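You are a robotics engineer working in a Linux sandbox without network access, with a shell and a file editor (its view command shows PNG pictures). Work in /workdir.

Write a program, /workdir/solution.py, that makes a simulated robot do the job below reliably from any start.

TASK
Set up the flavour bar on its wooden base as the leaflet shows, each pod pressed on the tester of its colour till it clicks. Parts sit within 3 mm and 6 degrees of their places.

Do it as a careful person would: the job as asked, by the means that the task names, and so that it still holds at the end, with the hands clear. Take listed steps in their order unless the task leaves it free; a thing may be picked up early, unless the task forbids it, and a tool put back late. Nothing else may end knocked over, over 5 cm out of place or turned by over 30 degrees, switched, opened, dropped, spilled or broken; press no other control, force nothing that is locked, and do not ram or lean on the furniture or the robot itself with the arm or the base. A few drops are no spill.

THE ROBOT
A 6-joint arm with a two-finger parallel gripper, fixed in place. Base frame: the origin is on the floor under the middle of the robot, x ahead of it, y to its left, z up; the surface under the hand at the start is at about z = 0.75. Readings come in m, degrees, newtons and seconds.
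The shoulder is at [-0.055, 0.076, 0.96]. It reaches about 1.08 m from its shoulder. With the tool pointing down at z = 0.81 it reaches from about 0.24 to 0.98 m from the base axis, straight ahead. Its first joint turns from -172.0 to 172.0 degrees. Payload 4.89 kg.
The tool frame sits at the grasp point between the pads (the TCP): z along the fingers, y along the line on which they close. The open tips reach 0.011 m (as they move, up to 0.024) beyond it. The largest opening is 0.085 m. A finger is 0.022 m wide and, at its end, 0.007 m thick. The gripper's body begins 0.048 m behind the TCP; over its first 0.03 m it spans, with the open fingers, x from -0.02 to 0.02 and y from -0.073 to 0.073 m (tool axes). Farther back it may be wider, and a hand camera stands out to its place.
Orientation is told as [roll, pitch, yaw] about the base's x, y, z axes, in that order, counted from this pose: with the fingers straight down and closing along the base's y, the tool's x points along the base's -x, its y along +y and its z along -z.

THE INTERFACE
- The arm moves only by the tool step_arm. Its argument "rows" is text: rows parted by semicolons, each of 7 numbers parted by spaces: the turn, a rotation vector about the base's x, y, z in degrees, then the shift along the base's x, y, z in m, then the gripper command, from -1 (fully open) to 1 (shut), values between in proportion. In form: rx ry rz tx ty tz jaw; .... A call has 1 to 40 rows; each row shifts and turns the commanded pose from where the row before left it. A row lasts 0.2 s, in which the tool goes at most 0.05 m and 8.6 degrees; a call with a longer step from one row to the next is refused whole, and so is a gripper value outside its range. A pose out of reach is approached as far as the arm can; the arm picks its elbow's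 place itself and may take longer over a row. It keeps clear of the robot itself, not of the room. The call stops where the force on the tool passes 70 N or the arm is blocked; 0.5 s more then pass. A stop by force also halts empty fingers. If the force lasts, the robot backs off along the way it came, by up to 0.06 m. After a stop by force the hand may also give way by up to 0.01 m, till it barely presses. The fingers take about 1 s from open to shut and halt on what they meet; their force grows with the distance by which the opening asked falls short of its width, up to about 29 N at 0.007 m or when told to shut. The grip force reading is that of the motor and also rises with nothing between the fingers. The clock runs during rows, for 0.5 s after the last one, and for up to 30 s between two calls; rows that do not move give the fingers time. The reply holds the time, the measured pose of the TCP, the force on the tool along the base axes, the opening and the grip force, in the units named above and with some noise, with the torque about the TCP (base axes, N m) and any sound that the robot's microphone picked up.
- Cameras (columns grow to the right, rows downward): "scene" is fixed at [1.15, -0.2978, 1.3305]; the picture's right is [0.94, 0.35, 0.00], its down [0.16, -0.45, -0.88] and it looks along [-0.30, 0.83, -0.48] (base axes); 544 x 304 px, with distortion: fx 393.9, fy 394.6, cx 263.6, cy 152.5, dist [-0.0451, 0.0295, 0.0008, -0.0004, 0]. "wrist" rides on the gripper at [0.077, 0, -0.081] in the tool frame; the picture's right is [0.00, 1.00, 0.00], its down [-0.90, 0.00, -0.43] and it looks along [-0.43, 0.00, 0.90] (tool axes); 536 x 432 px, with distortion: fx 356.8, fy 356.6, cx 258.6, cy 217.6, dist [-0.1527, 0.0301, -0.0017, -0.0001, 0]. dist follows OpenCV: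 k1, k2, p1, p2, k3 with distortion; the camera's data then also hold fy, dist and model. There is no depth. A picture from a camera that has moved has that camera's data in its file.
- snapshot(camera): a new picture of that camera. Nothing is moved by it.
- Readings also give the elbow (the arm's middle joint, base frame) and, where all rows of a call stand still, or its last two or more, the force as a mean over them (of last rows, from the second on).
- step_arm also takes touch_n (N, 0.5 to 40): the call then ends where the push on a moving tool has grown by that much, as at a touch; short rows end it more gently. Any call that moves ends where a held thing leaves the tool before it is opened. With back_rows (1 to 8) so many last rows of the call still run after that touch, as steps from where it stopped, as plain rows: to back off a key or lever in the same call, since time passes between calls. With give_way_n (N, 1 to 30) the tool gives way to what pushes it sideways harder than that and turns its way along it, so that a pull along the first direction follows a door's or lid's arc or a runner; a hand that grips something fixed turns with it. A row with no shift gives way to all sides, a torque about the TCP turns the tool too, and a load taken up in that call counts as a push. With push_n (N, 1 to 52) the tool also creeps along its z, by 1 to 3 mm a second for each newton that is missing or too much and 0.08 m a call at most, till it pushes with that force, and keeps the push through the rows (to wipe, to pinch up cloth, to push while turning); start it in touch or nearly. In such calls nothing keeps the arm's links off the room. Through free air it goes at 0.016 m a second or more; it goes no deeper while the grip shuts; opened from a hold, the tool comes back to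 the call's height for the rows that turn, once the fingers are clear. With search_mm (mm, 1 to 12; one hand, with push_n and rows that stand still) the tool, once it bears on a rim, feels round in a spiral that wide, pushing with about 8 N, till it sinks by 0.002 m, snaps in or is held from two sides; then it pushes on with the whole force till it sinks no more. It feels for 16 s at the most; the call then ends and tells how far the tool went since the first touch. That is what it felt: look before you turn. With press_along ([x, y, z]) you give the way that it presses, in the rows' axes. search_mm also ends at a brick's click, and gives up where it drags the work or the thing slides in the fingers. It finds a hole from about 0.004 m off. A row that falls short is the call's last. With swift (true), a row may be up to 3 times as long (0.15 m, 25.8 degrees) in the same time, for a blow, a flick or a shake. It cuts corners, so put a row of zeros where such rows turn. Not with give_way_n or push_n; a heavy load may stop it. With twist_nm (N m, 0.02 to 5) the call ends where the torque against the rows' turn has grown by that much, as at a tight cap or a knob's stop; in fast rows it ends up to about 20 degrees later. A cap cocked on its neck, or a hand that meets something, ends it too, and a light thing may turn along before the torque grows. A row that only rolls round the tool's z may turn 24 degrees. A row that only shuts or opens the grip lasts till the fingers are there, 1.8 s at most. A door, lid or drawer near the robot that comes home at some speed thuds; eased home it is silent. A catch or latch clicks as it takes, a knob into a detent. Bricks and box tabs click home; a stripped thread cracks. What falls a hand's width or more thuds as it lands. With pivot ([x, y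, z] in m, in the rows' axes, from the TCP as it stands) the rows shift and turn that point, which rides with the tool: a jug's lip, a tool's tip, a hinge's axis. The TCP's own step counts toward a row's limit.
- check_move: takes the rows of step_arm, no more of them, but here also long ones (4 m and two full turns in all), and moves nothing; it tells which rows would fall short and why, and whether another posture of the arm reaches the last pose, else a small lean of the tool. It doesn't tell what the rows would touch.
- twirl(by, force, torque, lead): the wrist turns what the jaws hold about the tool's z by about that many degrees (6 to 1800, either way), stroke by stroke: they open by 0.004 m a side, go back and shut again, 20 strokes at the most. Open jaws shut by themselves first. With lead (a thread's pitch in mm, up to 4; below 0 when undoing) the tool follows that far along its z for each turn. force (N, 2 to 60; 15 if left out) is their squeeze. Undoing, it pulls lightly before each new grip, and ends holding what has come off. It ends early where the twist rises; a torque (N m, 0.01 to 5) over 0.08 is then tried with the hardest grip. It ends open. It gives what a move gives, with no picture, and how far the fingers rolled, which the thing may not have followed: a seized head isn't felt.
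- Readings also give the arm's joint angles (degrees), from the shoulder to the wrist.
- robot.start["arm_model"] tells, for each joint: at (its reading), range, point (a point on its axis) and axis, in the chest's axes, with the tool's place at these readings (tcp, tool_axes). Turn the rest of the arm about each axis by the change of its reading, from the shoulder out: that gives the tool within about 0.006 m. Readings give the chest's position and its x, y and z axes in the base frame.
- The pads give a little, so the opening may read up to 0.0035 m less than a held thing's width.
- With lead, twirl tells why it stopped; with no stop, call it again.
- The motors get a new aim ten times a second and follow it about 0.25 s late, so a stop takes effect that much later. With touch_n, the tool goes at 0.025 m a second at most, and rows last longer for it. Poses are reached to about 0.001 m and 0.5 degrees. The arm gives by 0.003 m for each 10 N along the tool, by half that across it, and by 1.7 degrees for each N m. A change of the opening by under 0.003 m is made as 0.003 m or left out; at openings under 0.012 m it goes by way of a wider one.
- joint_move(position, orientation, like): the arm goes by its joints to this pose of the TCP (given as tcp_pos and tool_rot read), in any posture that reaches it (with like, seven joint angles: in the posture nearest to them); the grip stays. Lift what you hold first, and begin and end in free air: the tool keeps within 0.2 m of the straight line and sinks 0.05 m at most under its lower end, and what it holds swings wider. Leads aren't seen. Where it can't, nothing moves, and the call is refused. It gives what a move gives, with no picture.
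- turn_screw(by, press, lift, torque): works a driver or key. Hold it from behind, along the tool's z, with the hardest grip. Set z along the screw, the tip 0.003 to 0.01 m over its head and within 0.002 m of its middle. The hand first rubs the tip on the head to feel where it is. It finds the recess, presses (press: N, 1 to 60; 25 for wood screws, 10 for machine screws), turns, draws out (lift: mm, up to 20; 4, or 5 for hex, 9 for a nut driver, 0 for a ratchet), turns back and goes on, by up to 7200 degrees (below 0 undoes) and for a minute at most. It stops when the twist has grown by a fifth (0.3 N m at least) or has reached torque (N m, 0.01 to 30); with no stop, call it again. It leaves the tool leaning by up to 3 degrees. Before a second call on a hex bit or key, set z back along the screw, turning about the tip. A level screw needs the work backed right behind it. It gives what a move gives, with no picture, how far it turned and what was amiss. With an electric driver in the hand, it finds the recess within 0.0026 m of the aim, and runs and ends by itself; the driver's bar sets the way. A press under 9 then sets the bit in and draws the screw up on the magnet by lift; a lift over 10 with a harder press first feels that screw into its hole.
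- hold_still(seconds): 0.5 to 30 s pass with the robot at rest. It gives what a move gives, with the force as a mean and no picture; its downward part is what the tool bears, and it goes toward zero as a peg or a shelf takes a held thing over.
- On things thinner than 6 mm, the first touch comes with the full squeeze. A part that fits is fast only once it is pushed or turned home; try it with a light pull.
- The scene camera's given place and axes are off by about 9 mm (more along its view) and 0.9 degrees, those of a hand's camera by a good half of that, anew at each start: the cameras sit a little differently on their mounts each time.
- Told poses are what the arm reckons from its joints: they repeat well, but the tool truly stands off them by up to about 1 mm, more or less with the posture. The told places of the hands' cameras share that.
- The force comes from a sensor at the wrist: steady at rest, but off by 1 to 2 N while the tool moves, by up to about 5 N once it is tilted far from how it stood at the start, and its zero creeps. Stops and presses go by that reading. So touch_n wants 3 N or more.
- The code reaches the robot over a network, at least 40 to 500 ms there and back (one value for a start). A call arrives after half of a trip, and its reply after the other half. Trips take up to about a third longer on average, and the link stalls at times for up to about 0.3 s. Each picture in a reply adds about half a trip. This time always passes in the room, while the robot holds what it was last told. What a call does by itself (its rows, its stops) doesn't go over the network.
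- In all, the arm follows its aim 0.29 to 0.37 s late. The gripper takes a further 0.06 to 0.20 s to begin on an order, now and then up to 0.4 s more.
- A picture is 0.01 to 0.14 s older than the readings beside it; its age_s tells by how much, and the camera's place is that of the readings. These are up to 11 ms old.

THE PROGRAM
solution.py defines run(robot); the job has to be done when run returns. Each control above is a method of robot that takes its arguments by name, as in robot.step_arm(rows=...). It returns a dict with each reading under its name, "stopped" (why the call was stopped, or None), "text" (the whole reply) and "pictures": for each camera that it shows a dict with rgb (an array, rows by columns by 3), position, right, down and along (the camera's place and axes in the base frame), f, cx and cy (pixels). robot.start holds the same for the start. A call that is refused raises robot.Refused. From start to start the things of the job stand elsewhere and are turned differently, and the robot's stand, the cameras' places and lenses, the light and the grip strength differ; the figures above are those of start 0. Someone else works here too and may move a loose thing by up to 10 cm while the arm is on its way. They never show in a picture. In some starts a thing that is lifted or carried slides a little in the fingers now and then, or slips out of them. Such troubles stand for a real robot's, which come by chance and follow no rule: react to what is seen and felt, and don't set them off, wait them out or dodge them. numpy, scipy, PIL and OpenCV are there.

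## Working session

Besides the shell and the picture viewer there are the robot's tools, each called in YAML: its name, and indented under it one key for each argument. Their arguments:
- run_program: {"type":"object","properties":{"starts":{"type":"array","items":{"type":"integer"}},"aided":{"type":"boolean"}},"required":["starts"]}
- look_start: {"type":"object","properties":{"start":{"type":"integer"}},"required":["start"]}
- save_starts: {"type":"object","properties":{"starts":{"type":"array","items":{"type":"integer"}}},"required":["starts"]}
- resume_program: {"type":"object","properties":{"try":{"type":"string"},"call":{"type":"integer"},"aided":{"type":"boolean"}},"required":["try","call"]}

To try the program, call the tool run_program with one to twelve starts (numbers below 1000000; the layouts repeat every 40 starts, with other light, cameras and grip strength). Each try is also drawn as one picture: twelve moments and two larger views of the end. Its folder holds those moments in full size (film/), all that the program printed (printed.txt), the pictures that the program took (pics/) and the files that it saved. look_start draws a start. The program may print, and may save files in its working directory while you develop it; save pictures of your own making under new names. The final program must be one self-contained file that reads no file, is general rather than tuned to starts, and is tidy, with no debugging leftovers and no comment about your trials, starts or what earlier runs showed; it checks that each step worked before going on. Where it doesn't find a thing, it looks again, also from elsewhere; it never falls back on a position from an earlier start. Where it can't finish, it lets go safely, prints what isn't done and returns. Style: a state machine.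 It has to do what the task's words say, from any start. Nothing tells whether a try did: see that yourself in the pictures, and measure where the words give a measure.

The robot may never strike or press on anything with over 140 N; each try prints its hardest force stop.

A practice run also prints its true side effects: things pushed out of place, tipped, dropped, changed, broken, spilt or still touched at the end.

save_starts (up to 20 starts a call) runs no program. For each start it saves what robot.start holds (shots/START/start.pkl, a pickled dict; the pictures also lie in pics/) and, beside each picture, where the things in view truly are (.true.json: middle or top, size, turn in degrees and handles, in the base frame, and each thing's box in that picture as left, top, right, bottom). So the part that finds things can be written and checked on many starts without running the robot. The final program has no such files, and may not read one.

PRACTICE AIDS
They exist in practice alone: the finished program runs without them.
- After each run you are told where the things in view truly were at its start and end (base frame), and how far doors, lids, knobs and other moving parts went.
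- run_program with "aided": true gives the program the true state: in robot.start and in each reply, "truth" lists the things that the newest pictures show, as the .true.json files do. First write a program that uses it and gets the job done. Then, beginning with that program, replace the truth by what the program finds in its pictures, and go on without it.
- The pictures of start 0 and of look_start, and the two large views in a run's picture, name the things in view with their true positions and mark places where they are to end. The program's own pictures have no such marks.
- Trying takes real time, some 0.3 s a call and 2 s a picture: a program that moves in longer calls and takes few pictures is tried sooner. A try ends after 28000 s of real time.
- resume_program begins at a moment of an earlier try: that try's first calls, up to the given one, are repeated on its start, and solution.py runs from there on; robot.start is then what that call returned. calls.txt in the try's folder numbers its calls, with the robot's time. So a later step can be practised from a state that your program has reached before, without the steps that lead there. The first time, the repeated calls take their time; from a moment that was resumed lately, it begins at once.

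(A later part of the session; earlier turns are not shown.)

```bash
cd /workdir; sed -n 380,760p src/p6_job.py
```

```text
        self.plan = self.planner.plan(part, self.ends(part), self.barred[part])
        if self.plan is None and part.socket is not None:
            self.barred[part].clear()
            raise Trouble("there is no way to take it")
        return self.choose_stop if self.plan is None else self.approach

    def choose_stop(self):
        """A loose part can't be stood up as it lies: plan to lay it better first."""
        part = self.part
        self.plan = self.planner.plan(part, self.other_stops(part, self.find_room()), self.barred[part])
        return self.nudge if self.plan is None else self.approach

    def nudge(self):
        """Shift a loose part out from its neighbours with the fingertips, in another way each time."""
        part, arm, count = self.part, self.arm, self.nudges[self.part]
        self.barred[part].clear()
        kinds = self.planner.nudges(part)
        if not kinds:
            return self.make_way
        ways = kinds[count // 2 % len(kinds)]
        tool, travel, pressing = ways[2 * count % len(ways) if count > 2 else 0]
        self.nudges[part] += 1
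        above = shift(UP * self.planner.stand_off(part, part.pose, tool, 0.0)) @ tool
        arm.set_opening(0.0)
        self.go([above])
        if not self.scene.still_there(self.look(), part, self.sights):
            raise Trouble("it is no longer where it was")
        arm.feel(shift(UP * -0.006 * pressing) @ tool, TOUCH)
        if pressing:
            arm.push([arm.aim] * 4 + line(arm.aim, shift(travel) @ arm.aim, 0.003), 5.0, -UP)
        else:
            arm.feel(shift(travel) @ arm.aim, TOUCH + 1)
            arm.glide(shift(-0.004 * unit(travel)) @ arm.aim)
        arm.glide(shift(UP * (above[2, 3] - arm.aim[2, 3])) @ arm.aim)
        self.tries[part] += 1
        self.lose(part)
        return self.next_part

    def make_way(self):
        """A loose part is hemmed in on the base: a plate next to it goes back to its rack for the while."""
        def gap(thing):
            return box_gaps(*stack(thing.solids()), *stack(part.solids())).min()

        part = self.part
        for plate in sorted((t for t in self.scene.riders(self.scene.base) if t.kind == "plate"), key=gap):
            self.plan = self.planner.plan(plate, self.rack_stops(plate)) if gap(plate) < 0.025 else None
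            if self.plan is not None:
                self.tries[part] += 1
                self.part, self.waits_for[plate] = plate, part
                self.doubt(plate)
                return self.approach
        self.shun(part)
        raise Trouble("there is no room to take it")

    def approach(self):
        part, plan, scene = self.part, self.plan, self.scene
        before = part.pose
        tool = leaning(part, plan.grasp.lean) @ plan.grasp.local
        self.arm.set_opening(plan.opening)
        self.go([shift(way_out(tool) * self.planner.stand_off(part, before, tool, plan.opening)) @ tool])
        views = [self.look()]
        if part.socket is not None:
            seen = scene.confirm(views[0], part.root) and scene.refine_socketed(views, part)
        else:
            seen = scene.still_there(views[0], part, self.sights)
        if not seen and part.socket is None:
            self.barred[part].append(plan.grasp)
            self.lose(part)
        if not seen or not np.less(apart(before, part.pose), (0.004, 6)).all():
            raise Trouble("it is no longer where it was")
        return self.grasp

    def grasp(self):
        part, grasp, arm = self.part, self.plan.grasp, self.arm
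        tool = leaning(part, grasp.lean) @ grasp.local
        out = way_out(tool)
        arm.glide(shift(out * (out @ (arm.aim[:3, 3] - tool[:3, 3]) - STAND_OFF / 2)) @ tool)
        flat = lies_flat(part)  # then the fingertips have to be right down on what it lies on
        touched = arm.feel(shift(-0.008 * flat * UP) @ tool, TOUCH + 1)
        if touched and out @ (arm.pose[:3, 3] - tool[:3, 3]) > 0.0035:
            self.barred[part].append(grasp)
            raise Trouble("the fingers met something")
        if touched and flat:
            arm.follow([shift(-0.0012 * UP) @ arm.aim])
        self.unladen = arm.reply["contact_force"][2]
        arm.set_opening(0.0)
        if flat:
            arm.aim = arm.pose
        if not max(0.0015, grasp.width - 0.0036) < arm.opening < grasp.width + 0.002:
            self.barred[part].append(grasp)
            if part.socket is None and self.slipped:
                self.shun(part)
            arm.set_opening(self.plan.opening)
            raise Trouble("the fingers did not close on it")
        self.misses = 0
        self.doubt(part)
        self.shunned[part].clear()
        self.gripped = twist(untwist(inv(arm.aim) @ tool) * (1, 0, 1, 0, 1, 0)) @ inv(grasp.local)
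        self.origin = Goal(part.holder, part.socket, part.local, part.socket.depth if part.socket else 0.0, 20.0)
        return self.lift

    def lift(self):
        """Lift the part; out of a socket first only a little, as it may bind there and take its holder along."""
        part, arm, grasp = self.part, self.arm, self.plan.grasp
        if part.socket is not None and tilt_of(part.local[:3, 2]) > 2.5:
            righted = upright(part, grasp.lean) @ inv(self.gripped)
            if self.planner.kin.spare([righted]) > 0.001:
                arm.glide(righted, 0.004)
        start = arm.aim
        axis = way_up(start @ self.gripped)
        if part.socket is not None:
            trial = 0.007 if self.tries[part] < 2 else self.origin.depth + 0.004  # it may just be a tight fit
            arm.glide(shift(axis * trial) @ start, 0.004)
            if arm.reply["contact_force"][2] < self.unladen - 2.8:
                arm.glide(start, 0.003)
                arm.set_opening(self.plan.opening)
                self.barred[part].append(grasp)
                raise Trouble("it binds in its socket")
        self.scene.hand.put(arm.aim)
        self.scene.lifted = -arm.aim[2, :3]
        part.put(self.gripped, self.scene.hand)
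        arm.glide(shift(axis * (self.origin.depth + HOVER + 0.004)) @ start, 0.006)
        if part.kind == "header":  # if it swings, its far end dips
            self.rise(0.015)
        return self.carry

    # ---- states: setting a part

    def carry(self):
        part, planner = self.part, self.planner
        self.check_grip()
        goals = [self.origin]
        if self.misses < 3:
            goals = [self.plan.goal] + self.homes(part) + goals
        grasp = self.plan.grasp if self.by_faces else self.plan.grasp._replace(local=inv(part.local))
        obstacles = planner.obstacles([part])
        self.goal = next((g for g in goals if planner.handling(
            part, g.pose, grasp, self.plan.opening, g.depth, obstacles)[0] > -0.001), self.origin)
        self.views, self.squared = [], False
        if self.goal.holder is not None:
            home, axis = self.way_in()
            inward = -unit(np.r_[home[:2, 3], 0])
            lookouts = [shift(axis * (self.goal.depth + HOVER + rise) + inward * back) @ home
                        for rise, back in ((0.07, 0), (0.07, 0.03), (0.04, 0.02), (0.05, 0.06), (0.02, 0.03), (0, 0))]
            lookouts = [T for T in lookouts if planner.kin.spare([T]) > 0.001]
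            self.go(sorted(lookouts, key=lambda T: planner.gap(
                [T], self.arm.opening, obstacles, part.solids(part.local)) < 0.01))
            self.check_grip()
            self.views = [self.look()]
            root = self.goal.holder.root
            before = root.pose
            if not self.scene.refine_held(self.views[0], part, self.misses > 0):
                return self.set_down
            if not self.scene.confirm(self.views[0], root):
                self.find_holder(root)
            if apart(before, root.pose)[0] > 0.01:
                raise Trouble(f"the {root.name} has been moved")
        return self.aim

    def aim(self):
        part, goal, scene = self.part, self.goal, self.scene
        for _ in range(4):
            if self.askew:
                break
            home, axis = self.way_in()
            hover = shift(axis * (goal.depth + HOVER)) @ home
            higher = shift(axis * 0.016) @ hover  # the last bit is felt, as the part may hang lower than it looks
            if self.short() > goal.depth + HOVER + 0.016 and self.planner.kin.spare([higher]) > 0.001:
                self.go([higher, hover])
                if self.arm.feel(hover, TOUCH):
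                    self.check_grip()
                    self.rest_on_rim()
                    self.arm.glide(shift(axis * HOVER) @ self.arm.aim)
            else:
                self.go([hover])
            self.check_grip()
            view = self.look()
            if not self.squared and not scene.refine_held(view, part, self.misses > 0):
                return self.set_down
            if goal.holder is not None:
                if not scene.confirm(view, goal.holder.root) and self.misses == 0:
                    raise Trouble(f"the {goal.holder.root.name} is no longer where it was")
                for support in scene.riders(goal.holder.root):
                    if support is goal.holder or (support.kind, part.kind) == ("post", "header"):
                        scene.refine_socketed(self.views + [view], support)
            if np.less(apart(home, self.way_in()[0]), (0.002, 1.5)).all():
                break
        return self.square_up if self.askew else self.insert if goal.depth else self.lay

    def square_up(self):
        """A flat part may have slid and swung: let it settle on its edge between the fingers, and take it anew."""
        part, arm, scene = self.part, self.arm, self.scene
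        self.squared = True
        stand = self.stand()
        if stand is None:
            return self.aim
        tool = stand @ self.plan.grasp.local
        if self.short() < self.goal.depth + 0.045:
            self.rise(0.045)
        self.go((shift(UP * rise) @ tool for rise in (0.06, 0.045, 0.034)), slack=0.015)
        touched = arm.feel(shift(-0.01 * UP) @ tool, 2 * TOUCH)
        self.check_grip()
        if not touched or arm.pose[2, 3] > tool[2, 3] + 0.022:
            raise Trouble("it does not come to stand on its edge")
        arm.set_opening(LEAST_OPENING)
        arm.feel(tool, TOUCH)
        arm.set_opening(0.0)
        self.check_grip()
        scene.hand.put(arm.aim)
        part.pose = stand
        arm.glide(shift(UP * HOVER) @ arm.aim)
        scene.refine_squared(self.look(), part)
        self.gripped = part.local
        return self.aim

    def lay(self):
        self.arm.feel(shift(-0.008 * UP) @ self.way_in()[0], TOUCH)
        self.check_grip()
        if self.goal is not self.origin:
            self.laid.add(self.part)
        return self.release

    def insert(self):
        """Feel the part into its socket; where it meets the rim, try a little to each side."""
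        arm, depth = self.arm, self.goal.depth
        home, axis = self.way_in()
        if self.part.thin and not self.by_faces:
            asides, entered = np.outer(SWEEP, self.target()[:3, 1]), 0.0075
        else:
            across = unit(home[:3, 1] - axis * (axis @ home[:3, 1]))
            asides = PROBES @ (np.cross(across, axis), across)
            entered = 0.006 if self.by_faces else min(0.0035, 0.4 * depth)
        beyond = 0.0 if self.goal.socket and depth < self.goal.socket.depth else 0.006
        rim, clear = depth, depth + HOVER - 0.003
        arm.heard = ""
        for aside in asides:
            arm.glide(shift(aside + axis * clear) @ home)
            end = shift(aside - axis * beyond) @ home
            touched = arm.feel(end, TOUCH, SLOW if self.squared else 2 * SLOW)
            self.check_grip()
            if self.short() < rim - entered:
                break
            rim, clear = max(depth, self.short() - TOUCH_GAP), self.short() + 0.005
            arm.glide(shift(axis * 0.005) @ arm.aim)
            if self.by_faces and not self.squared:
                return self.square_up
        else:
            raise Trouble("it does not go in")
        for force in (8.0, 14.0):
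            if touched and self.short() > rim - depth + 0.003:
                touched = arm.feel(end, force)
        amiss = self.by_faces and beyond and (not touched or self.short() < -0.003)  # it has swung aside
        if self.short() > 0.005:
            self.scene.refine_held(self.look(), self.part, True)
            astray = np.linalg.norm(np.cross(axis, (arm.pose @ self.part.local @ inv(self.target()))[:3, :3] @ axis))
            amiss = self.short() > max(0.005, depth - 0.007) or astray > 0.06
        if amiss:
            arm.glide(shift(axis * (depth + HOVER - self.short())) @ arm.aim, 0.006)
            raise Trouble("it sticks on the way in")
        return self.release

    def release(self):
        part, goal, arm = self.part, self.goal, self.arm
        pose = arm.aim @ part.local
        arm.set_opening(self.plan.opening)
        self.reviewed = False
        self.last_seen[part] = pose[:3, 3]
        part.put(*((goal.local, goal.holder, goal.socket) if goal.socket else (pose,)))
        if "snap" in arm.heard and self.at_home(part):
            self.clicked.add(part)
        away = self.planner.stand_off(part, pose, arm.aim, self.plan.opening)
        arm.glide(shift(way_out(arm.aim) * away) @ arm.aim, 0.008)
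        if not self.at_home(part):
            self.tries[part] += 1
            self.barred[part].clear()
            return self.next_part
        return self.check

    def check(self):
        views = [self.look()]
        self.scene.confirm(views[0], self.scene.base)
        return self.judge if self.scene.refine_socketed(views, self.part, released=True) else self.locate

    def judge(self):
        part = self.part
        proud = self.felt.get(part, part.local[2, 3] - part.seat(part.socket)[2, 3])
        silent = part.kind == "pod" and part not in self.clicked
        if (silent or proud > 0.002) and self.presses[part] < 2:
            return self.press
        if proud > 0.003:
            self.tries[part] += 1
            return self.choose_grasp if self.tries[part] < MOST_TRIES else self.next_part
        self.done.add(part)
        return self.next_part

    def press(self):
        """Push the part home with the shut fingertips, a pod till it clicks, and feel how high it stands."""
        part, arm = self.part, self.arm
        self.presses[part] += 1
        axis = part.holder.pose[:3, 2]
        top = apply(part.pose, UP * part.size[2] / 2)
        proud = part.local[2, 3] - part.seat(part.socket)[2, 3]
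        tool = self.planner.pushing(part, top, axis, -0.004 * axis)
        if tool is None or self.scene.riders(part):
            raise Trouble("its top can't be reached")
        arm.set_opening(0.0)
        self.go([shift(axis * STAND_OFF) @ tool])
        arm.heard = ""
        end = shift(-(0.008 + max(proud, 0)) * axis) @ tool
        if not arm.feel(end, TOUCH):
            self.shun(part)
            raise Trouble("the fingertips missed it")
        for force in (15.0, 28.0, 40.0, 52.0) if part.kind == "pod" else (8.0 * self.presses[part],):
            arm.push([arm.aim] * 8, force, -axis)
            if "snap" in arm.heard:
                self.clicked.add(part)
                break
        arm.glide(shift(axis * (0.008 + 0.0006 * force)) @ arm.aim)
        arm.feel(end, TOUCH)
        self.felt[part] = proud + axis @ (arm.pose[:3, 3] - tool[:3, 3]) - TOUCH_GAP
        arm.glide(shift(axis * STAND_OFF) @ tool)
        if not -0.005 < self.felt[part] < 0.7 * part.socket.depth:
            self.shun(part)
            raise Trouble("it does not stand in its socket")
        return self.check

    # ---- states: trouble and the end

    def recover(self):
        """Back away, with the part if it is still in the fingers, and take up the job again."""
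        part, arm = self.part, self.arm
        self.tries[part] += 1
        self.misses += 1
        self.scene.hand.put(arm.pose)
        self.rise(0.05, UP if self.held else way_out(arm.aim))
        if self.held and self.slipped:
            self.lose(part)
            return self.search
        if self.held:
            return self.carry if self.misses < 6 else self.set_down
        if part is None and self.tries[None] >= MOST_TRIES:
            return self.retire
        return self.resume

    def set_down(self):
        """Lower the part over bare table, or where it is if that fails, till it touches, and let go."""
        part, arm = self.part, self.arm
        if self.misses < 8:
            self.rise(0.08)
            spot = self.find_room()
            self.go(shift(spot + UP * rise - T[:3, 3]) @ T for rise in (0.2, 0.26)
                    for T in (arm.aim, turn("z", heading(spot)) @ DOWN_TOOL))
        self.scene.hand.put(arm.pose)
        arm.feel(shift(UP * (TABLE_Z - part.lowest() - 0.01)) @ arm.aim, TOUCH)
        self.lose(part)
        arm.set_opening(self.plan.opening)
        raise Trouble("it was set down")

    def review(self):
        """Look over the whole bar once more, and go back to what is not seen in its place."""
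        scene = self.scene
        if self.reviewed:
            return self.retire
        self.reviewed = True
        self.find_holder(scene.base)
        centre = scene.base.pose[:3, 3] + UP * 0.06
        views = [self.look_at(centre, 0.3, yaws, (-20, -10, -30)) for yaws in ((45, 25), (-45, -25))]
        for part in [part for part in scene.parts if part in self.done]:
            if not any(scene.refine_socketed([view], part, released=True) for view in views):
                self.doubt(part)
        return self.next_part

    def retire(self):
        if self.scene.base.known:
            self.look_at(self.scene.base.pose[:3, 3], 0.4)


def run(robot):
    Job(robot).run()
```

```bash
cd /workdir; cat src/p4_scene.py; cat /tmp/a.py; cat /tmp/b.py
```

```text
# ------------------------------------------------------------------ knowing where things are

SEEN = 0.45  # the share of a thing's edges that has to agree with the picture
SURE = 0.6  # the same, for a part to count as set
CLEAR = 0.7  # the same, for there to be no need to look any further
REACH = 1.06

# How far a pose may be off, along and about its three axes.
GUESSED = (0.007, 0.007, 0.004, 1.0, 1.0, 2.5)
TRACKED = (0.002, 0.002, 0.001, 0.2, 0.2, 1.0)
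SOCKETED = (0.0007, 0.0005, 0.0005, 1.0, 1.0, 1.0)
RELEASED = (0.001, 0.001, 0.004, 1.5, 1.5, 1.5)
LEANING = (0.001, 0.001, 0.0007, 4.0, 4.0, 1.5)
LYING = (0.002, 0.002, 0.0015, 3.0, 3.0, 4.0)
RESTING = (0.004, 0.004, 0.0012, 1.2, 1.2, 6.0)
PROPPED = (0.006, 0.006, 0.006, 5.0, 5.0, 2.0)
STILL = (0.001, 0.001, 0.0007, 1.0, 1.0, 2.0)
GRIPPED = (0.0008, 0.0006, 0.0004, 0.3, 0.5, 0.3)
SLID = (0.0008, 0.0006, 0.002, 0.3, 3.0, 0.3)
SQUARED = (0.0015, 0.0006, 0.0004, 0.3, 0.3, 0.3)
SLIPPING = (0.008, 0.0006, 0.008, 0.3, 14.0, 0.3)


class Scene:
    """The things of the job, and what the pictures tell about their poses."""

    def __init__(self):
        self.lens = Lens()
        self.lifted = UP  # the way down, in the tool's axes, as the held part was lifted
        self.hand, self.base = Thing("hand"), Thing("base")
        self.racks = [Thing("tester rack"), Thing("plate rack")]
        self.parts = [Thing(kind, flavour) for kind in ("plate", "tester", "pod") for flavour in FLAVOURS]
        self.parts += [Thing("post"), Thing("post"), Thing("header")]
        self.things = [self.hand, self.base] + self.racks + self.parts
        for rack in self.racks:
            for socket in rack.sockets:
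                if socket.kind != "pod":
                    stand_in = Thing(socket.kind)
                    stand_in.put(stand_in.seat(socket), rack, socket)
                    self.things.append(stand_in)

    def riders(self, holder):
        return [t for t in self.things if t.holder is holder]

    def refine(self, views, thing, spread, frame=None, least=SEEN):
        """Fit a thing's pose anew. False, with nothing changed, if the pictures don't show it there."""
        result = fit(views, thing, self.things, spread, frame)
        if result.score >= least:
            thing.pose = result.pose
        return result.score >= least

    def discover(self, view, holder, centre, radius):
        """Look for the base or a rack, in any place and turn, round a point."""
        before, options = holder.local, []
        holder.put(self.rest(holder))
        for likeliness, T in candidates(view, holder, self.things, holder.pose, centre, radius):
            holder.put(T)
            result = fit([view], holder, self.things, GUESSED)
            holder.put(result.pose)
            shown = colour_match(view, holder, self.things)
            if result.score >= SEEN and result.count >= 25:
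                options.append((result.score + shown + 0.5 * likeliness, shown, result.pose))
        _, shown, best = max(options, key=lambda option: option[0], default=(0.0, 0.0, None))
        holder.put(best if shown > 0.3 else before)
        return shown > 0.3

    def free_sockets(self, kind, holders):
        return [(holder, socket) for holder in holders if holder.known for socket in holder.sockets
                if socket.kind == kind and socket not in [t.socket for t in self.riders(holder)]]

    def seek(self, views, part, shunned=()):
        """Look for a part in the free sockets of its kind and anywhere else, but not at the shunned poses."""
        def allowed(T):
            return np.hypot(*T[:2, 3]) < REACH and all(apart(T, S)[0] > 0.006 for S in shunned)

        options, guesses = [], [(0.5, part.pose)] if part.known else []
        part.put(None)
        holders = [t for t in self.things if t.known and t.root is not self.hand]
        for holder, socket in self.free_sockets(part.kind, holders):
            part.put(part.seat(socket), holder, socket)
            if allowed(part.pose) and max(colour_match(view, part, self.things) for view in views) > 0.35:
                result = self.fit_socketed(views, part, RELEASED)
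                part.pose = result.pose
                if result.score >= SURE:
                    options.append((self.evidence(views, part, result) + 0.8 * result.score, part.local, holder, socket))
        part.put(None)
        for merit, T in guesses + sightings(views, part, self.things):
            if merit > (0.37 if part.kind == "post" else 0.42) and allowed(T):
                part.put(T)
                result, evidence = self.measure(views, part, thorough=False)
                if result.score >= SEEN and evidence > 0.6:
                    options.append((evidence + merit, part.pose, None, None))
        part.put(*max(options, key=lambda option: option[0], default=(0.0, None))[1:])
        return part.known

    def evidence(self, views, part, result):
        """How much speaks for a fitted part: its edges, its colours and its marks, and that there is room for it."""
        marks = sum(right_way_up(view, part, self.things) for view in views)
        colours = np.mean([0.5 * colour_match(view, part, self.things) - (part.flavour is not None) * spill(view, part)
                           for view in views])
        others = stack([s for t in self.things if t.known and not t.rides_on(part) for s in t.solids()])
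        gap = min(part.lowest() - TABLE_Z, box_gaps(*stack(part.solids()), *others).min() + self.sunk(part, part.pose))
        return result.score + colours + np.clip(marks, -0.2, 0.2) - 0.3 * ramp(-gap, 0.002, 0.008) * (part.socket is None)

    def sunk(self, part, T):
        """How deep the header would be in its rack at a pose on its end over the slot; else 0."""
        for rack, slot in self.free_sockets(part.kind, self.racks) if part.kind == "header" else ():
            foot = apply(inv(rack.pose) @ T, (-np.sign(T[2, 0]) * part.size[0] / 2, 0, 0))
            if abs(T[2, 0]) > 0.95 and abs(foot[0] - slot.x) < slot.mouth[0] / 2 and abs(foot[1] - slot.y) < 0.012:
                return slot.depth
        return 0.0

    def rest(self, holder):
        """The pose of the base or a rack on the mat, unturned at the origin."""
        return shift(0, 0, TABLE_Z + MAT + holder.boxes[0].size[2])

    def confirm(self, view, holder, least=SEEN):
        """Fit the base or a rack anew where it was. The racks stand level on the mat."""
        if holder in self.racks:
            T = holder.pose
            holder.pose = shift(*T[:2, 3], 0) @ turn("z", heading(T[:, 0])) @ self.rest(holder)
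        return self.refine([view], holder, TRACKED, least=least)

    def track(self, view, holder):
        """Find the base or a rack again, where it was or near there; one socket off, it would still fit fairly."""
        if self.confirm(view, holder, CLEAR):
            return True
        before = holder.pose
        if self.discover(view, holder, before[:2, 3], 0.13) and np.less(apart(before, holder.pose), (0.003, 1.5)).all():
            holder.pose = before
        return self.confirm(view, holder)

    def take_stock(self, view, rack):
        """Tell by colour which part stands in which of the rack's sockets."""
        stand_ins = [t for t in self.riders(rack) if t not in self.parts]
        matches = []
        for socket in rack.sockets:
            others = [t for t in self.things if t.socket is not socket]
            for k, part in enumerate(self.parts):
                if part.kind == socket.kind and not part.known:
                    probe = Thing(part.kind, part.flavour)
                    probe.put(probe.seat(socket), rack, socket)
                    matches.append((colour_match(view, probe, others + [probe]), k, socket))
        for stand_in in stand_ins:
            self.things.remove(stand_in)
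        for match, k, socket in sorted(matches, reverse=True):
            part = self.parts[k]
            if match > 0.25 and not part.known and socket not in [t.socket for t in self.riders(rack)]:
                part.put(part.seat(socket), rack, socket)

    def fit_socketed(self, views, part, spread):
        """Fit a part in its socket: upright if it can be, else leaning as far as the play allows."""
        before = part.local
        part.local = part.seat(part.socket) @ turn("z", 180 * (before[0, 0] < 0))
        foot = part.pose @ shift(0, 0, 0.006 - part.size[2] / 2)
        upright = fit(views, part, self.things, spread, foot)
        if upright.score >= CLEAR:
            return upright
        options = [fit(views, part, self.things, LEANING, foot)]
        if tilt_of(before[:3, 2]) > 2:
            seat, part.local = part.local, before
            options.append(fit(views, part, self.things, SOCKETED, foot))
            part.local = seat
        leaning = max(options, key=lambda result: result.score)
        return leaning if leaning.score > max(SURE, upright.score + 0.15) else upright

    def refine_socketed(self, views, part, released=False):
        """Fit a part that stands in a socket, where it may stand proud if just released."""
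        result = self.fit_socketed(views, part, RELEASED if released else SOCKETED)
        if result.score >= (SURE if released else SEEN):
            part.pose = result.pose
        return result.score >= (SURE if released else SEEN)

    def guesses(self, part, T):
        """A pose of a loose part, and those near it in which it lies propped or flat, with spread and likeliness."""
        def level(normal, axis):
            normal = normal * np.sign(normal[2])
            upright = unit(UP - axis * axis[2])
            angle = np.degrees(np.arctan2(np.linalg.norm(np.cross(normal, upright)), normal @ upright))
            return turn(unit(np.cross(normal, upright)), angle) @ shift(-T[:3, 3]) @ T

        found, floor = [(T, LYING, 0.0)], TABLE_Z + MAT / 2
        for holder in [self.base] + self.racks:
            if holder.known and np.less(abs(apply(inv(holder.pose), T[:3, 3])), holder.size / 2 + UP).all():
                floor = holder.pose[2, 3] - self.sunk(part, T)
        for k in np.nonzero(abs(T[2, :3]) > 0.5)[0]:
            R = level(T[:3, k], 0 * UP)
            if abs(floor - part.lowest(R) - T[2, 3]) < 0.015:
                found.append((shift(*T[:2, 3], floor - part.lowest(R)) @ R, RESTING, 0.1))
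            if k != 2 and part.kind in ("tester", "post"):
                found.append((shift(T[:3, 3]) @ level(T[:3, k], T[:3, 2]), PROPPED, 0.06))
        return found

    def best_fit(self, views, part, changes):
        """Fit a loose part from each of some changes of its pose. The best fit and its merit."""
        middle, results = shift(part.boxes[0].centre), []
        for T in [part.pose @ middle @ change @ inv(middle) for change in changes]:
            for part.pose, spread, likeliness in self.guesses(part, T):
                result = fit(views, part, self.things, spread, None if spread is PROPPED else shift(part.pose[:3, 3]))
                part.pose = result.pose
                likeliness += 0.05 * result.pose[2, 2] * (part.kind != "pod")
                results.append((result, self.evidence(views, part, result) + likeliness))
        result, merit = max(results, key=lambda r: r[1])
        part.pose = result.pose
        return result, merit

    def measure(self, views, part, thorough=True):
        """Fit a loose part, and tell apart its like sides and its two ends."""
        quarter = {"plate": "y", "pod": "x", "post": "z"}.get(part.kind)
        alike = [turn(quarter or "z", side) @ turn("y", end) for side in (0, 90)[:1 + bool(quarter)] for end in (0, 180)]
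        turns = [turn("z", a) for a in (0, -20, 20, -45, 45)] + [turn(k, a) for k in "xy" for a in (-12, 12)]
        slides = [shift(np.eye(3)[part.size.argmax()] * s * part.size.max()) for s in (-0.08, 0.08)]
        best = self.best_fit(views, part, alike)
        for _ in range(3 * thorough):
            self.best_fit(views, part, turns + slides)
            last, best = best, max(best, self.best_fit(views, part, alike), key=lambda r: r[1])
            part.pose = best[0].pose
            if best[1] < last[1] + 0.02:
                break
        return best

    def still_there(self, view, part, earlier):
        """Whether a new picture shows a loose part where the earlier ones did; its pose is fitted to them all."""
        frame = shift(part.pose[:3, 3])
        result = fit([view], part, self.things, STILL, frame)
        return (result.score >= SEEN - 0.08 or result.count < 12) and self.refine(earlier + [view], part, STILL, frame)

    def refine_squared(self, view, part):
        """Fit a flat part that was taken anew as it stood on its edge, along which it may have shifted."""
        before, options = part.pose, []
        for along in (0, -0.003, 0.003, -0.006, 0.006):
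            part.pose = before @ shift(along, 0, 0)
            result = fit([view], part, self.things, SQUARED)
            options.append((result.score - 0.3 * end_doubt(view, part, result.pose) - 25 * abs(along), result))
        best = max(options, key=lambda option: option[0])[1]
        part.pose = best.pose if best.score >= 0.3 else before

    def refine_held(self, view, part, suspect=False):
        """Fit the part in the fingers, where it may have slid down and swung. False if there is no telling."""
        def judged(spread, frame, doubt):
            result = fit([view], part, self.things, spread, frame)
            doubt = max(doubt, 0.25 * (apart(before, result.pose)[1] > 10))
            return result.score - doubt - 0.3 * part.thin * end_doubt(view, part, result.pose), result

        before = part.pose
        options = [judged(GRIPPED, view.tool, 0.0)]
        ways = [np.degrees(np.arctan2(down[0], down[2])) for down in (self.lifted, -view.tool[2])]
        slides = (0.002,) if part.kind == "header" else (0.002, 0.008, 0.014, 0.02)  # the header slides along the view
        for way, slide in itertools.product(ways[:1 + (np.ptp(ways) > 10)], slides):
            frame = view.tool @ PADS @ turn("y", way)
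            part.pose = shift(frame[:3, 2] * slide) @ before
            options.append(judged(SLID, frame, (0.04 if suspect else 0.1) + 3 * slide))
        part.pose = before
        options.append(judged(SLIPPING, view.tool, 0.35 if part.thin else 0.2))
        best = max(options, key=lambda option: option[0])[1]
        if best.score >= SEEN:
            part.pose = best.pose
        return best.score >= 0.27 or options[0][1].count < 12


import sys; sys.path[:0]=['/workdir','/workdir/dev']
from state import *
import sol as S,time
np.set_printoptions(suppress=True,precision=1,linewidth=200)
for run,calls in ((33,(705,662)),(38,(705,)),(10,(570,691,835)),(12,(618,635)),(27,()),(35,(668,690)),(17,(550,))):
    d='runs/028_start%d'%run; log=logof(d)
    for call in calls:
        c=next(c for c in dump(d) if c['call']>=call-2 and c['state']=='inspect'); j=job(d,c); p=j.part; V=views(j,d,c['call'],3); j.scene.hand.put(V[-1].tool)
        h=[x for v in V for x in v.truth if x['name']=='header board'][-1]
        r,e=j.scene.measure(V[:2],p); r,e=j.scene.measure(V,p); lo=p.lowest()
        print(run,c['call'],'%.2f/%.2f'%(r.score,e),'err',p.pose[:3,:3].T@(np.array(h['centre'])-p.pose[:3,3])*1e3,'tilt %.1f/%d'%(S.tilt_of(p.pose[:3,2]),h['tilt']),'z',np.array([lo,2*p.pose[2,3]-lo])*1e3,h['foot_top_z'],flush=True)
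import sys; sys.path[:0]=['/workdir','/workdir/dev']
from plantest import *
for s in map(int,sys.argv[1:]):
    j=world(s); sc=j.scene; t0=time.time()
    for p in sc.parts[:-1]: h,sk=j.places[p]; p.put(p.seat(sk),h,sk)
    p=j.part=sc.parts[-1]; c=sc.base.pose[:3,3]*(1,1,0); spot=c-0.24*unit(c)+UP*TABLE_Z
    p.put(shift(spot+UP*0.0019)@turn('z',20)@turn('x',90)); out=[]
    for n in range(6):
        r=j.planner.plan(p,j.ends(p)) or (p.socket is None and j.planner.plan(p,j.other_stops(p,spot)))
        if not r: out.append('FAIL'); break
        g=r.goal; T=leaning(p,r.grasp.lean); tool=T@r.grasp.local; d=p.socket.depth if p.socket else 0; G=g.pose
        a=shift(UP*(d+0.03))@tool; sc.hand.put(a); p.put(inv(r.grasp.local),sc.hand)
        path=j.planner.path(a,shift(way_up(G)*(g.depth+HOVER))@G@r.grasp.local,r.grasp.width,p)
        p.put(*((g.local,g.holder,g.socket) if g.socket else (G,)))
        if not g.depth: j.laid.add(p)
        out.append('%s%d/%d(%.0f)%s'%('H' if j.at_home(p) else 'R' if g.socket else 'E' if g.depth else 'T',tilt_of(-tool[:3,2]),tilt_of(-(G@r.grasp.local)[:3,2]),r.cost,'NOPATH' if path is None else ''))
        if j.at_home(p): break
    print(s,'%.0fs'%(time.time()-t0),*out,flush=True)
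```

```bash
cd /workdir; cat dev/hbench.py; cat dev/plantest.py; ls dev runs
```

```text
import sys,pickle,time; sys.path[:0]=['/workdir','/workdir/dev']
import sol as S, numpy as np
from bench import err
cases=pickle.load(open('/workdir/dev/hcases.pkl','rb')); k,n=map(int,sys.argv[1:3]); out=[]
for d,call,sc,vs,t in cases[k::n]:
    p=sc.parts[-1]; p.put(None); sc.hand.put(vs[-1].tool)
    for h in sc.racks+[sc.base]:
        for v in [v for v in vs if v.within(v.project(h.pose[:3,3]),120)][:1]: sc.confirm(v,h)
    inview=sum(v.within(v.project(np.array(t['centre'])),15) for v in vs)
    sg=S.sightings(vs,p,sc.things); e=[np.linalg.norm(T[:3,3]-t['centre'])<0.012 for m,T in sg]
    true=max([m for (m,T),x in zip(sg,e) if x],default=0); false=max([m for (m,T) in sg if np.linalg.norm(T[:3,3]-t['centre'])>0.06],default=0)
    sc.seek(vs,p); r='e%.0f/%.0f'%err(p,t)[:2] if p.known else 'none'
    out.append('%s.%s v%d T%.2f F%.2f %s'%(d[6:8]+'_'+d.split('start')[1],call,inview,true,false,r))
print(' | '.join(out))
import sys;sys.path.insert(0,'/workdir')
from sol import *
import json,pickle,time
class R:
    def __init__(s,n): s.start=pickle.load(open(f'/workdir/shots/{n}/start.pkl','rb'))
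def world(s):
    j=Job(R(s)); sc=j.scene
    t=json.load(open(f'/workdir/shots/{s}/pics/000_scene.true.json'))['things']; T={x['name']:x for x in t}
    P=lambda n,z=None:shift(*T[n]['centre'][:2],T[n]['centre'][2] if z is None else z)@turn('z',T[n]['yaw'])
    A,B=sc.racks; sc.base.put(P('flavour bar base',0.776))
    A.put(P('cherry tester',0.771)@shift(-0.023,-0.03,0)); B.put(P('header board',0.771)@shift(0,-0.058,0))
    del sc.things[19:]
    def st(p,h,k): sk=[x for x in h.sockets if x.kind==p.kind][k]; p.put(p.seat(sk),h,sk)
    for k,p in enumerate(sc.parts):
        if p.kind=='plate': st(p,B,'mctv'.index(p.name[0]))
        elif p.kind=='tester': st(p,A,'vtcm'.index(p.name[0]))
        elif p.kind=='post': st(p,B,k-12)
        elif p.kind=='header': st(p,B,0)
        elif p.name in T:
            if T[p.name]['tilt']==0: st(p,A,int(round(apply(inv(A.pose),T[p.name]['centre'])[0]/0.046+1.5)))
            else: p.put(P(p.name)@turn('x',T[p.name]['tilt']))
    return j
def carry(j,p,out):
    pl=j.planner; sc=j.scene; j.part=p; c=sc.base.pose[:3,3]*(1,1,0); spot=c-0.24*unit(c)+UP*TABLE_Z; tag=''
    for n in range(4):
        r=pl.plan(p,j.ends(p))
        if p.socket is None and r is None: r=pl.plan(p,j.other_stops(p,spot))
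        if r is None:
            if p.socket is None:
                d=pl.drags(p); tag+='DRAG '
                if d: p.pose=shift(d[0])@p.pose; continue
            tag+='FAIL'; break
        T=leaning(p,r.grasp.lean); tool=T@r.grasp.local; d=p.socket.depth if p.socket else 0; G=r.goal.pose
        a=shift(T[:3,2]*(d+HOVER+0.004) if d else UP*0.015)@tool; sc.hand.put(a); p.put(inv(r.grasp.local),sc.hand)
        path=pl.path(a,shift(way_up(G)*(r.goal.depth+HOVER))@G@r.grasp.local,r.grasp.width,p)
        p.put(*((r.goal.local,r.goal.holder,r.goal.socket) if r.goal.socket else (G,))); home=j.at_home(p)
        if r.cost>2.5 or path is None or not home or tag: tag+='%d/%d%s%s%s(%.0f) '%(tilt_of(-tool[:3,2]),tilt_of(-(G@r.grasp.local)[:3,2]),'' if home else 'R' if r.goal.socket else 'E' if r.goal.depth else 'T','F' if home and r.goal.local[0,0]<0 and p.kind not in('pod','post') else '','NOPATH' if path is None else '',r.cost)
        if home: break
    else: tag+='LOOP'
    h,sk=j.places[p]; p.put(p.seat(sk),h,sk)
    if tag: out.append(p.name[0]+p.kind[:3]+':'+tag)
if __name__=='__main__':
  for s in map(int,sys.argv[1:]):
    j=world(s); out=[]; t0=time.time()
    for p in sorted(j.scene.parts,key=lambda p:(ORDER.index(p.kind),p.socket is None)):
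        if p.known: carry(j,p,out)
    print(s,'%.0fs'%(time.time()-t0),'|'.join(out),flush=True)
dev:
ba.py
bench
bench.py
cal0.py
cal1.py
cam.py
collect.py
common.py
cop.py
dropplan.py
dropposes.pkl
drops.py
droptest.py
ed.py
findtest.py
flathead.py
fz.py
hbench.py
hcases.pkl
he0.npy
held.py
heldbench.pkl
heldt.py
heldv.py
hv.py
inject.py
inkt.py
insp.py
leantest.py
m1.py
m2.py
mkbench.py
mkheld.py
ov.py
pics.py
planbench.py
plantest.py
pt.py
reach.py
recsum.py
replay.py
roc.py
sbench.py
seektest.py
sheet.py
show.py
slide.py
slides.py
slsum.py
sol_v019.py
sol_v020.py
sol_v025.py
sol_v026.py
sol_v027.py
sol_v029.py
sol_v1.py
sol_v2.py
sq.py
state.py
stood.py
sumr.py
t.sh
t1.py
t2.py
t3.py
t4.py
t5.py
t6.py
t7.py
t8.py
t9.py
tail.py
thin.py
vt.py
wedge.py

runs:
002_start1
004_start0
005_start0
006_start0
007_start11
008_start10
008_start12
008_start21
008_start25
008_start27
008_start8
009_start12
010_start12
011_start25
011_start32
011_start39
011_start8
012_start41
012_start44
012_start55
012_start62
013_start2
013_start25
013_start32
013_start8
014_start2
014_start25
014_start32
014_start38
014_start6
014_start8
015_start13
015_start14
015_start3
015_start5
015_start7
015_start9
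016_start5
017_start5
018_start5
018_start9
019_start2
019_start43
019_start45
019_start46
019_start47
019_start49
019_start50
019_start51
019_start52
019_start53
019_start54
019_start8
020_start16
020_start21
020_start3
020_start52
020_start54
020_start8
021_start0
021_start21
021_start25
021_start3
021_start36
021_start50
021_start54
021_start8
022_start21
022_start25
022_start50
023_start21
023_start25
023_start50
024_start0
024_start21
024_start25
024_start3
024_start31
024_start36
024_start50
024_start8
025_start0
025_start21
025_start25
025_start3
025_start31
025_start36
025_start50
026_start1
026_start10
026_start11
026_start12
026_start27
026_start38
026_start44
026_start5
027_start57
027_start58
027_start59
027_start60
027_start63
027_start64
027_start66
027_start68
027_start69
027_start70
027_start73
027_start74
028_start10
028_start12
028_start17
028_start19
028_start27
028_start33
028_start35
028_start38
029_start75
```

```bash
cd /workdir; grep -n "def grasps_from" -A 22 src/p2_plan.py; cat dev/tail.py dev/inject.py dev/ed.py dev/t.sh; grep -n "STRIPE\|stripe" src/*.py
```

```text
97:def grasps_from(part, vertical):
98-    """The ways to take the part from the upper end of one of its axes."""
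99-    up = np.eye(3)[vertical] * np.sign(part.pose[2, vertical])
100-    stands, flat = vertical == 2, lies_flat(part)
101-    pad = np.stack(np.meshgrid(np.linspace(-0.01, 0.01, 11), np.arange(0.001, 0.037, 0.002)), -1)
102-    found = []
103-    for closing in {0, 1, 2} - {vertical}:
104-        width = part.size[closing]
105-        in_a_row = part.kind == "plate" and closing == 0 and part.socket is not None
106-        if width > 0.07 or in_a_row:
107-            continue
108-        lengthwise = 3 - vertical - closing
109-        along = np.eye(3)[lengthwise]
110-        face = part.boxes[-1] if closing == 2 else part.boxes[0]
111-        length, height = face.size[lengthwise], face.size[vertical]
112-        room = length / 2 - (0.008 if stands else 0.005 if flat else 0.001)
113-        offsets = np.linspace(-room, room, 15 if length > 0.1 else 9 if part.socket else 5) if room > 0.005 else [0.0]
114-        full = GRIP_DEPTH[part.kind] if stands else min(0.02, (height + part.size[vertical]) / 2 - 0.001)
115-        if flat:
116-            depths = [0.001]
117-        else:
118-            depths = [full] if part.socket else [full, full - 0.002, 0.6 * full]
119-        thin_side = closing == 1 and part.kind in ("tester", "pod", "post")


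# ---- development wrapper
import pickle as _pickle, traceback as _tb, sys as _sys, time as _time
np.set_printoptions(suppress=True,precision=1,linewidth=200)
_K=np.array([1e3,1e3,1e3,1,1,1])
import builtins as _b
_LOG=[None]; _REPLAY=[False]
def print(*a,file=None):
    t=' '.join(map(str,a))
    if isinstance(_sys.exc_info()[1],ValueError): t+=_tb.format_exc()[-900:]
    if _LOG[0]: _LOG[0].write(t+'\n'); _LOG[0].flush()
    if not _LOG[0] or not t.startswith('  '): _b.print(t)
class _Rec:
    def __init__(s,r): s.r=r; s.start=r.start; s.Refused=r.Refused; s.log=[('start',{},r.start)]
    def __getattr__(s,n):
        def f(**kw):
            try: out=getattr(s.r,n)(**kw)
            except s.Refused as e: s.log.append((n,kw,{'refused':str(e)})); raise
            s.log.append((n,kw,out))
            if out.get('heard') or (out.get('stopped') and 'as much as' not in out['stopped']): print('     !![%d] heard=%s stopped=%s'%(len(s.log)-1,out.get('heard'),out.get('stopped')))
            for k in out:
                if k.startswith('out of reach'): print('     !![%d] %s %s'%(len(s.log)-1,k,out[k]))
            return out
        return f
_R=[None]; _QUIET=[0]
_fit=fit
def fit(views,thing,things,spread,frame=None):
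    r=_fit(views,thing,things,spread,frame); F=thing.pose if frame is None else frame
    if not _QUIET[0]: print('       fit %-14s %.2f n%d'%(thing.name,r.score,r.count),untwist(inv(F)@r.pose@inv(thing.pose)@F)*_K)
    return r
def _wrap(cls,name,before=None,after=None):
    f=getattr(cls,name)
    def g(s,*a,**k):
        if before: before(s,*a)
        out=f(s,*a,**k)
        if after: after(s,out,*a)
        return out
    g.__name__=name; setattr(cls,name,g)
_STATES='survey calibrate take_stock locate search inspect choose_grasp choose_stop nudge make_way approach grasp lift carry aim square_up lay insert release check judge press recover set_down review retire'.split()
for _n in _STATES:
    if hasattr(Job,_n): _wrap(Job,_n,lambda s,n=_n:print('  [%d] %s %s'%(len(_R[0].log),n.upper(),s.part.name if s.part else '')))
_ST=[]
def _snap(j,name):
    T=j.scene.things
    _ST.append(dict(call=len(_R[0].log),state=name,part=T.index(j.part) if j.part else None,aim=j.arm.aim.copy(),reply={k:v for k,v in j.arm.reply.items() if k not in('truth','pictures')},mount=j.scene.lens.mount.copy(),white=j.scene.lens.white,
        things=[(t.kind,t.flavour,t.local,None if t.holder is None else T.index(t.holder),None if t.socket is None else t.holder.sockets.index(t.socket)) for t in T]))
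for _n in _STATES: _wrap(Job,_n,lambda s,n=_n:_snap(s,n))
def _ms(s,o,v,p,*a):
    _q(-1)
    if not _QUIET[0]: print('       measure %s %d views %.2f/%.2f'%(p.name,len(v),o[0].score,o[1]),p.pose[:3,3]*1e3,'up',p.pose[2,:3]*10)
_wrap(Scene,'measure',lambda s,*a:_q(1),_ms)
def _q(d): _QUIET[0]+=d
_wrap(Scene,'discover',lambda s,*a:_q(1),lambda s,o,v,t,*a:(_q(-1),print('       discover',t.name,o,t.pose[:3,3]*1e3 if o else '')))
_wrap(Scene,'seek',lambda s,*a:_q(1),lambda s,o,v,t,*a:(_q(-1),print('       seek',t.name,o,*((t.pose[:3,3]*1e3,'up',t.pose[2,:3]*10,t.holder and t.holder.name) if o else ()))))
_wrap(Scene,'take_stock',None,lambda s,o,v,r:print('       stock',[(t.name,round(t.socket.x*1e3)) for t in s.riders(r)]))
_wrap(Job,'calibrate',None,lambda s,o:print('       mount',s.scene.lens.mount*_K,'base',s.scene.base.pose[:3,3]*1e3))
def _plan(s,o):
    p=s.plan
    if p: print('       plan cost %.1f w%.0f open%.0f tilt %.0f/%.0f lean %s at'%(p.cost,p.grasp.width*1e3,p.opening*1e3,tilt_of(-(s.part.pose@p.grasp.local)[:3,2]),tilt_of(-(p.goal.pose@p.grasp.local)[:3,2]),max(p.grasp.lean,key=abs)),p.grasp.local[:3,3]*1e3,'goal',p.goal.holder and p.goal.holder.name,'flip' if p.goal.socket and p.goal.local[0,0]<0 else '')
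_wrap(Job,'approach',lambda s:_plan(s,0))
_J=[None]
def _feel(s,o,goal,force,*a):
    j=_J[0]; x=''
    if j.held and j.goal is not None:
        home,axis=j.way_in(); x='short %.1f of %.1f'%(1e3*axis@(s.pose[:3,3]-home[:3,3]),j.goal.depth*1e3)
    print('       feel',force,o,'left %.1f'%(1e3*apart(s.pose,goal)[0]),x,'F',s.reply['contact_force'])
_wrap(Arm,'feel',None,_feel)
_wrap(Arm,'push',None,lambda s,o,p,f,d:print('       push',f,'moved',(s.pose[:3,3]-p[0][:3,3])*1e3,'F',s.reply['contact_force']))
_wrap(Arm,'set_opening',None,lambda s,o,w:print('       grip %.1f'%(s.opening*1e3)) if w==0 else None)
def run(robot):
    if not _REPLAY[0]: _LOG[0]=open('trace.txt','w')
    r=_R[0]=_Rec(robot); t0=_time.process_time()
    try: _J[0]=Job(r); _J[0].run()
    except Exception: print(_tb.format_exc()); print('CRASH')
    finally:
        print('calls',len(r.log),'pics',sum(n=='snapshot' for n,_,_ in r.log),'cpu %.0f'%(_time.process_time()-t0),'clock',_J[0].arm.reply['clock'])
        if not _REPLAY[0]: _pickle.dump(r.log,open('rec.pkl','wb')); _pickle.dump(_ST,open('states.pkl','wb'))


# ---- practice only: let go of some parts on the way, to try the recovery
_rng=np.random.default_rng(); _TODROP=[None]
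_travel=Arm.travel
def _dropping(s,legs):
    j=_J[0]; fr=_sys._getframe(2).f_code.co_name
    if _TODROP[0] is None:
        P=j.scene.parts; _TODROP[0]={P[k]:'carry' if _rng.random()<0.75 else 'aim' for k in _PICK(_rng)}
    if _REPLAY[0] or _TODROP[0].get(j.held)!=fr: return _travel(s,legs)
    del _TODROP[0][j.held]; poses=[T for leg in legs for T in leg[1:]]; k=int(_rng.integers(0,len(poses)))
    print('     ## INJECTED DROP',j.held.name,k,len(poses))
    if k: s.follow(poses[:k])
    a=_rng.uniform(0,360); T=shift(poses[k][:3,3]+UP*0.01)@twist(np.r_[0,0,0,9*np.cos(a),9*np.sin(a),0])@shift(-poses[k][:3,3])@poses[k]
    s.follow(line(s.aim,T if j.planner.kin.spare([T])>0.002 else poses[k],0.04)[1:])
    s.jaw=1-2*(j.plan.opening)/MAX_OPENING; s.follow([s.aim]*2); s.follow(line(s.aim,shift(-0.012,-0.008,0.035)@s.aim)[1:]); s.set_opening(0.0)
    raise Trouble('the held thing left the tool')
Arm.travel=_dropping
def _PICK(r): return [r.integers(4),4+r.integers(4),8+r.integers(4),12+r.integers(2),14]
def sub(path,a,b,n=1):
    path='/workdir/src/'+path if not path.startswith('/') else path
    s=open(path).read(); assert a in s,(path,a); assert n!=1 or s.count(a)==1,('many',a); open(path,'w').write(s.replace(a,b))
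def between(path,a,b,new):
    path='/workdir/src/'+path if not path.startswith('/') else path
    s=open(path).read(); i=s.index(a); j=s.index(b,i+1) if b else len(s); open(path,'w').write(s[:i]+new+s[j:])
t () 
{ 
    awk -v a=$2 -v b=$3 '{if(match($0,/^  \[[0-9]+\]/)){c=substr($0,4,RLENGTH-4)+0} if(c>=a&&c<=b)print}' runs/$1/trace.txt | grep -v "fit base\|rack  " | cut -c1-${4:-150}
}
src/p3a_vision.py:7:STRIPE_SIZE = (0.1495, 0.005)
src/p3a_vision.py:166:            add(middle + out * STRIPE_SIZE[k] / 2, STRIPE_SIZE[1 - k] - 0.003, out, along, "flavour", 1.0)
src/p3x_finder.py:5:STRIPE = np.array([[(end * x, 0.0019, end * MARKS["header"][1]) for x in np.linspace(0.069, -0.069, 12)]
src/p3x_finder.py:26:        vivid = self.rgb ** 1.6  # a narrow stripe pales in the blur
src/p3x_finder.py:132:            return 0.5 * rim + 0.12 * filled + 0.38 * self.striped(poses, eye)
src/p3x_finder.py:136:    def striped(self, poses, eye):
src/p3x_finder.py:137:        """How well the header's stripe shows on the face that is turned to the eye."""
src/p3x_finder.py:139:        pixels, depths = self.project(poses[:, None, None, :3, 3] + STRIPE @ facing.transpose(0, 2, 1)[:, None])
```

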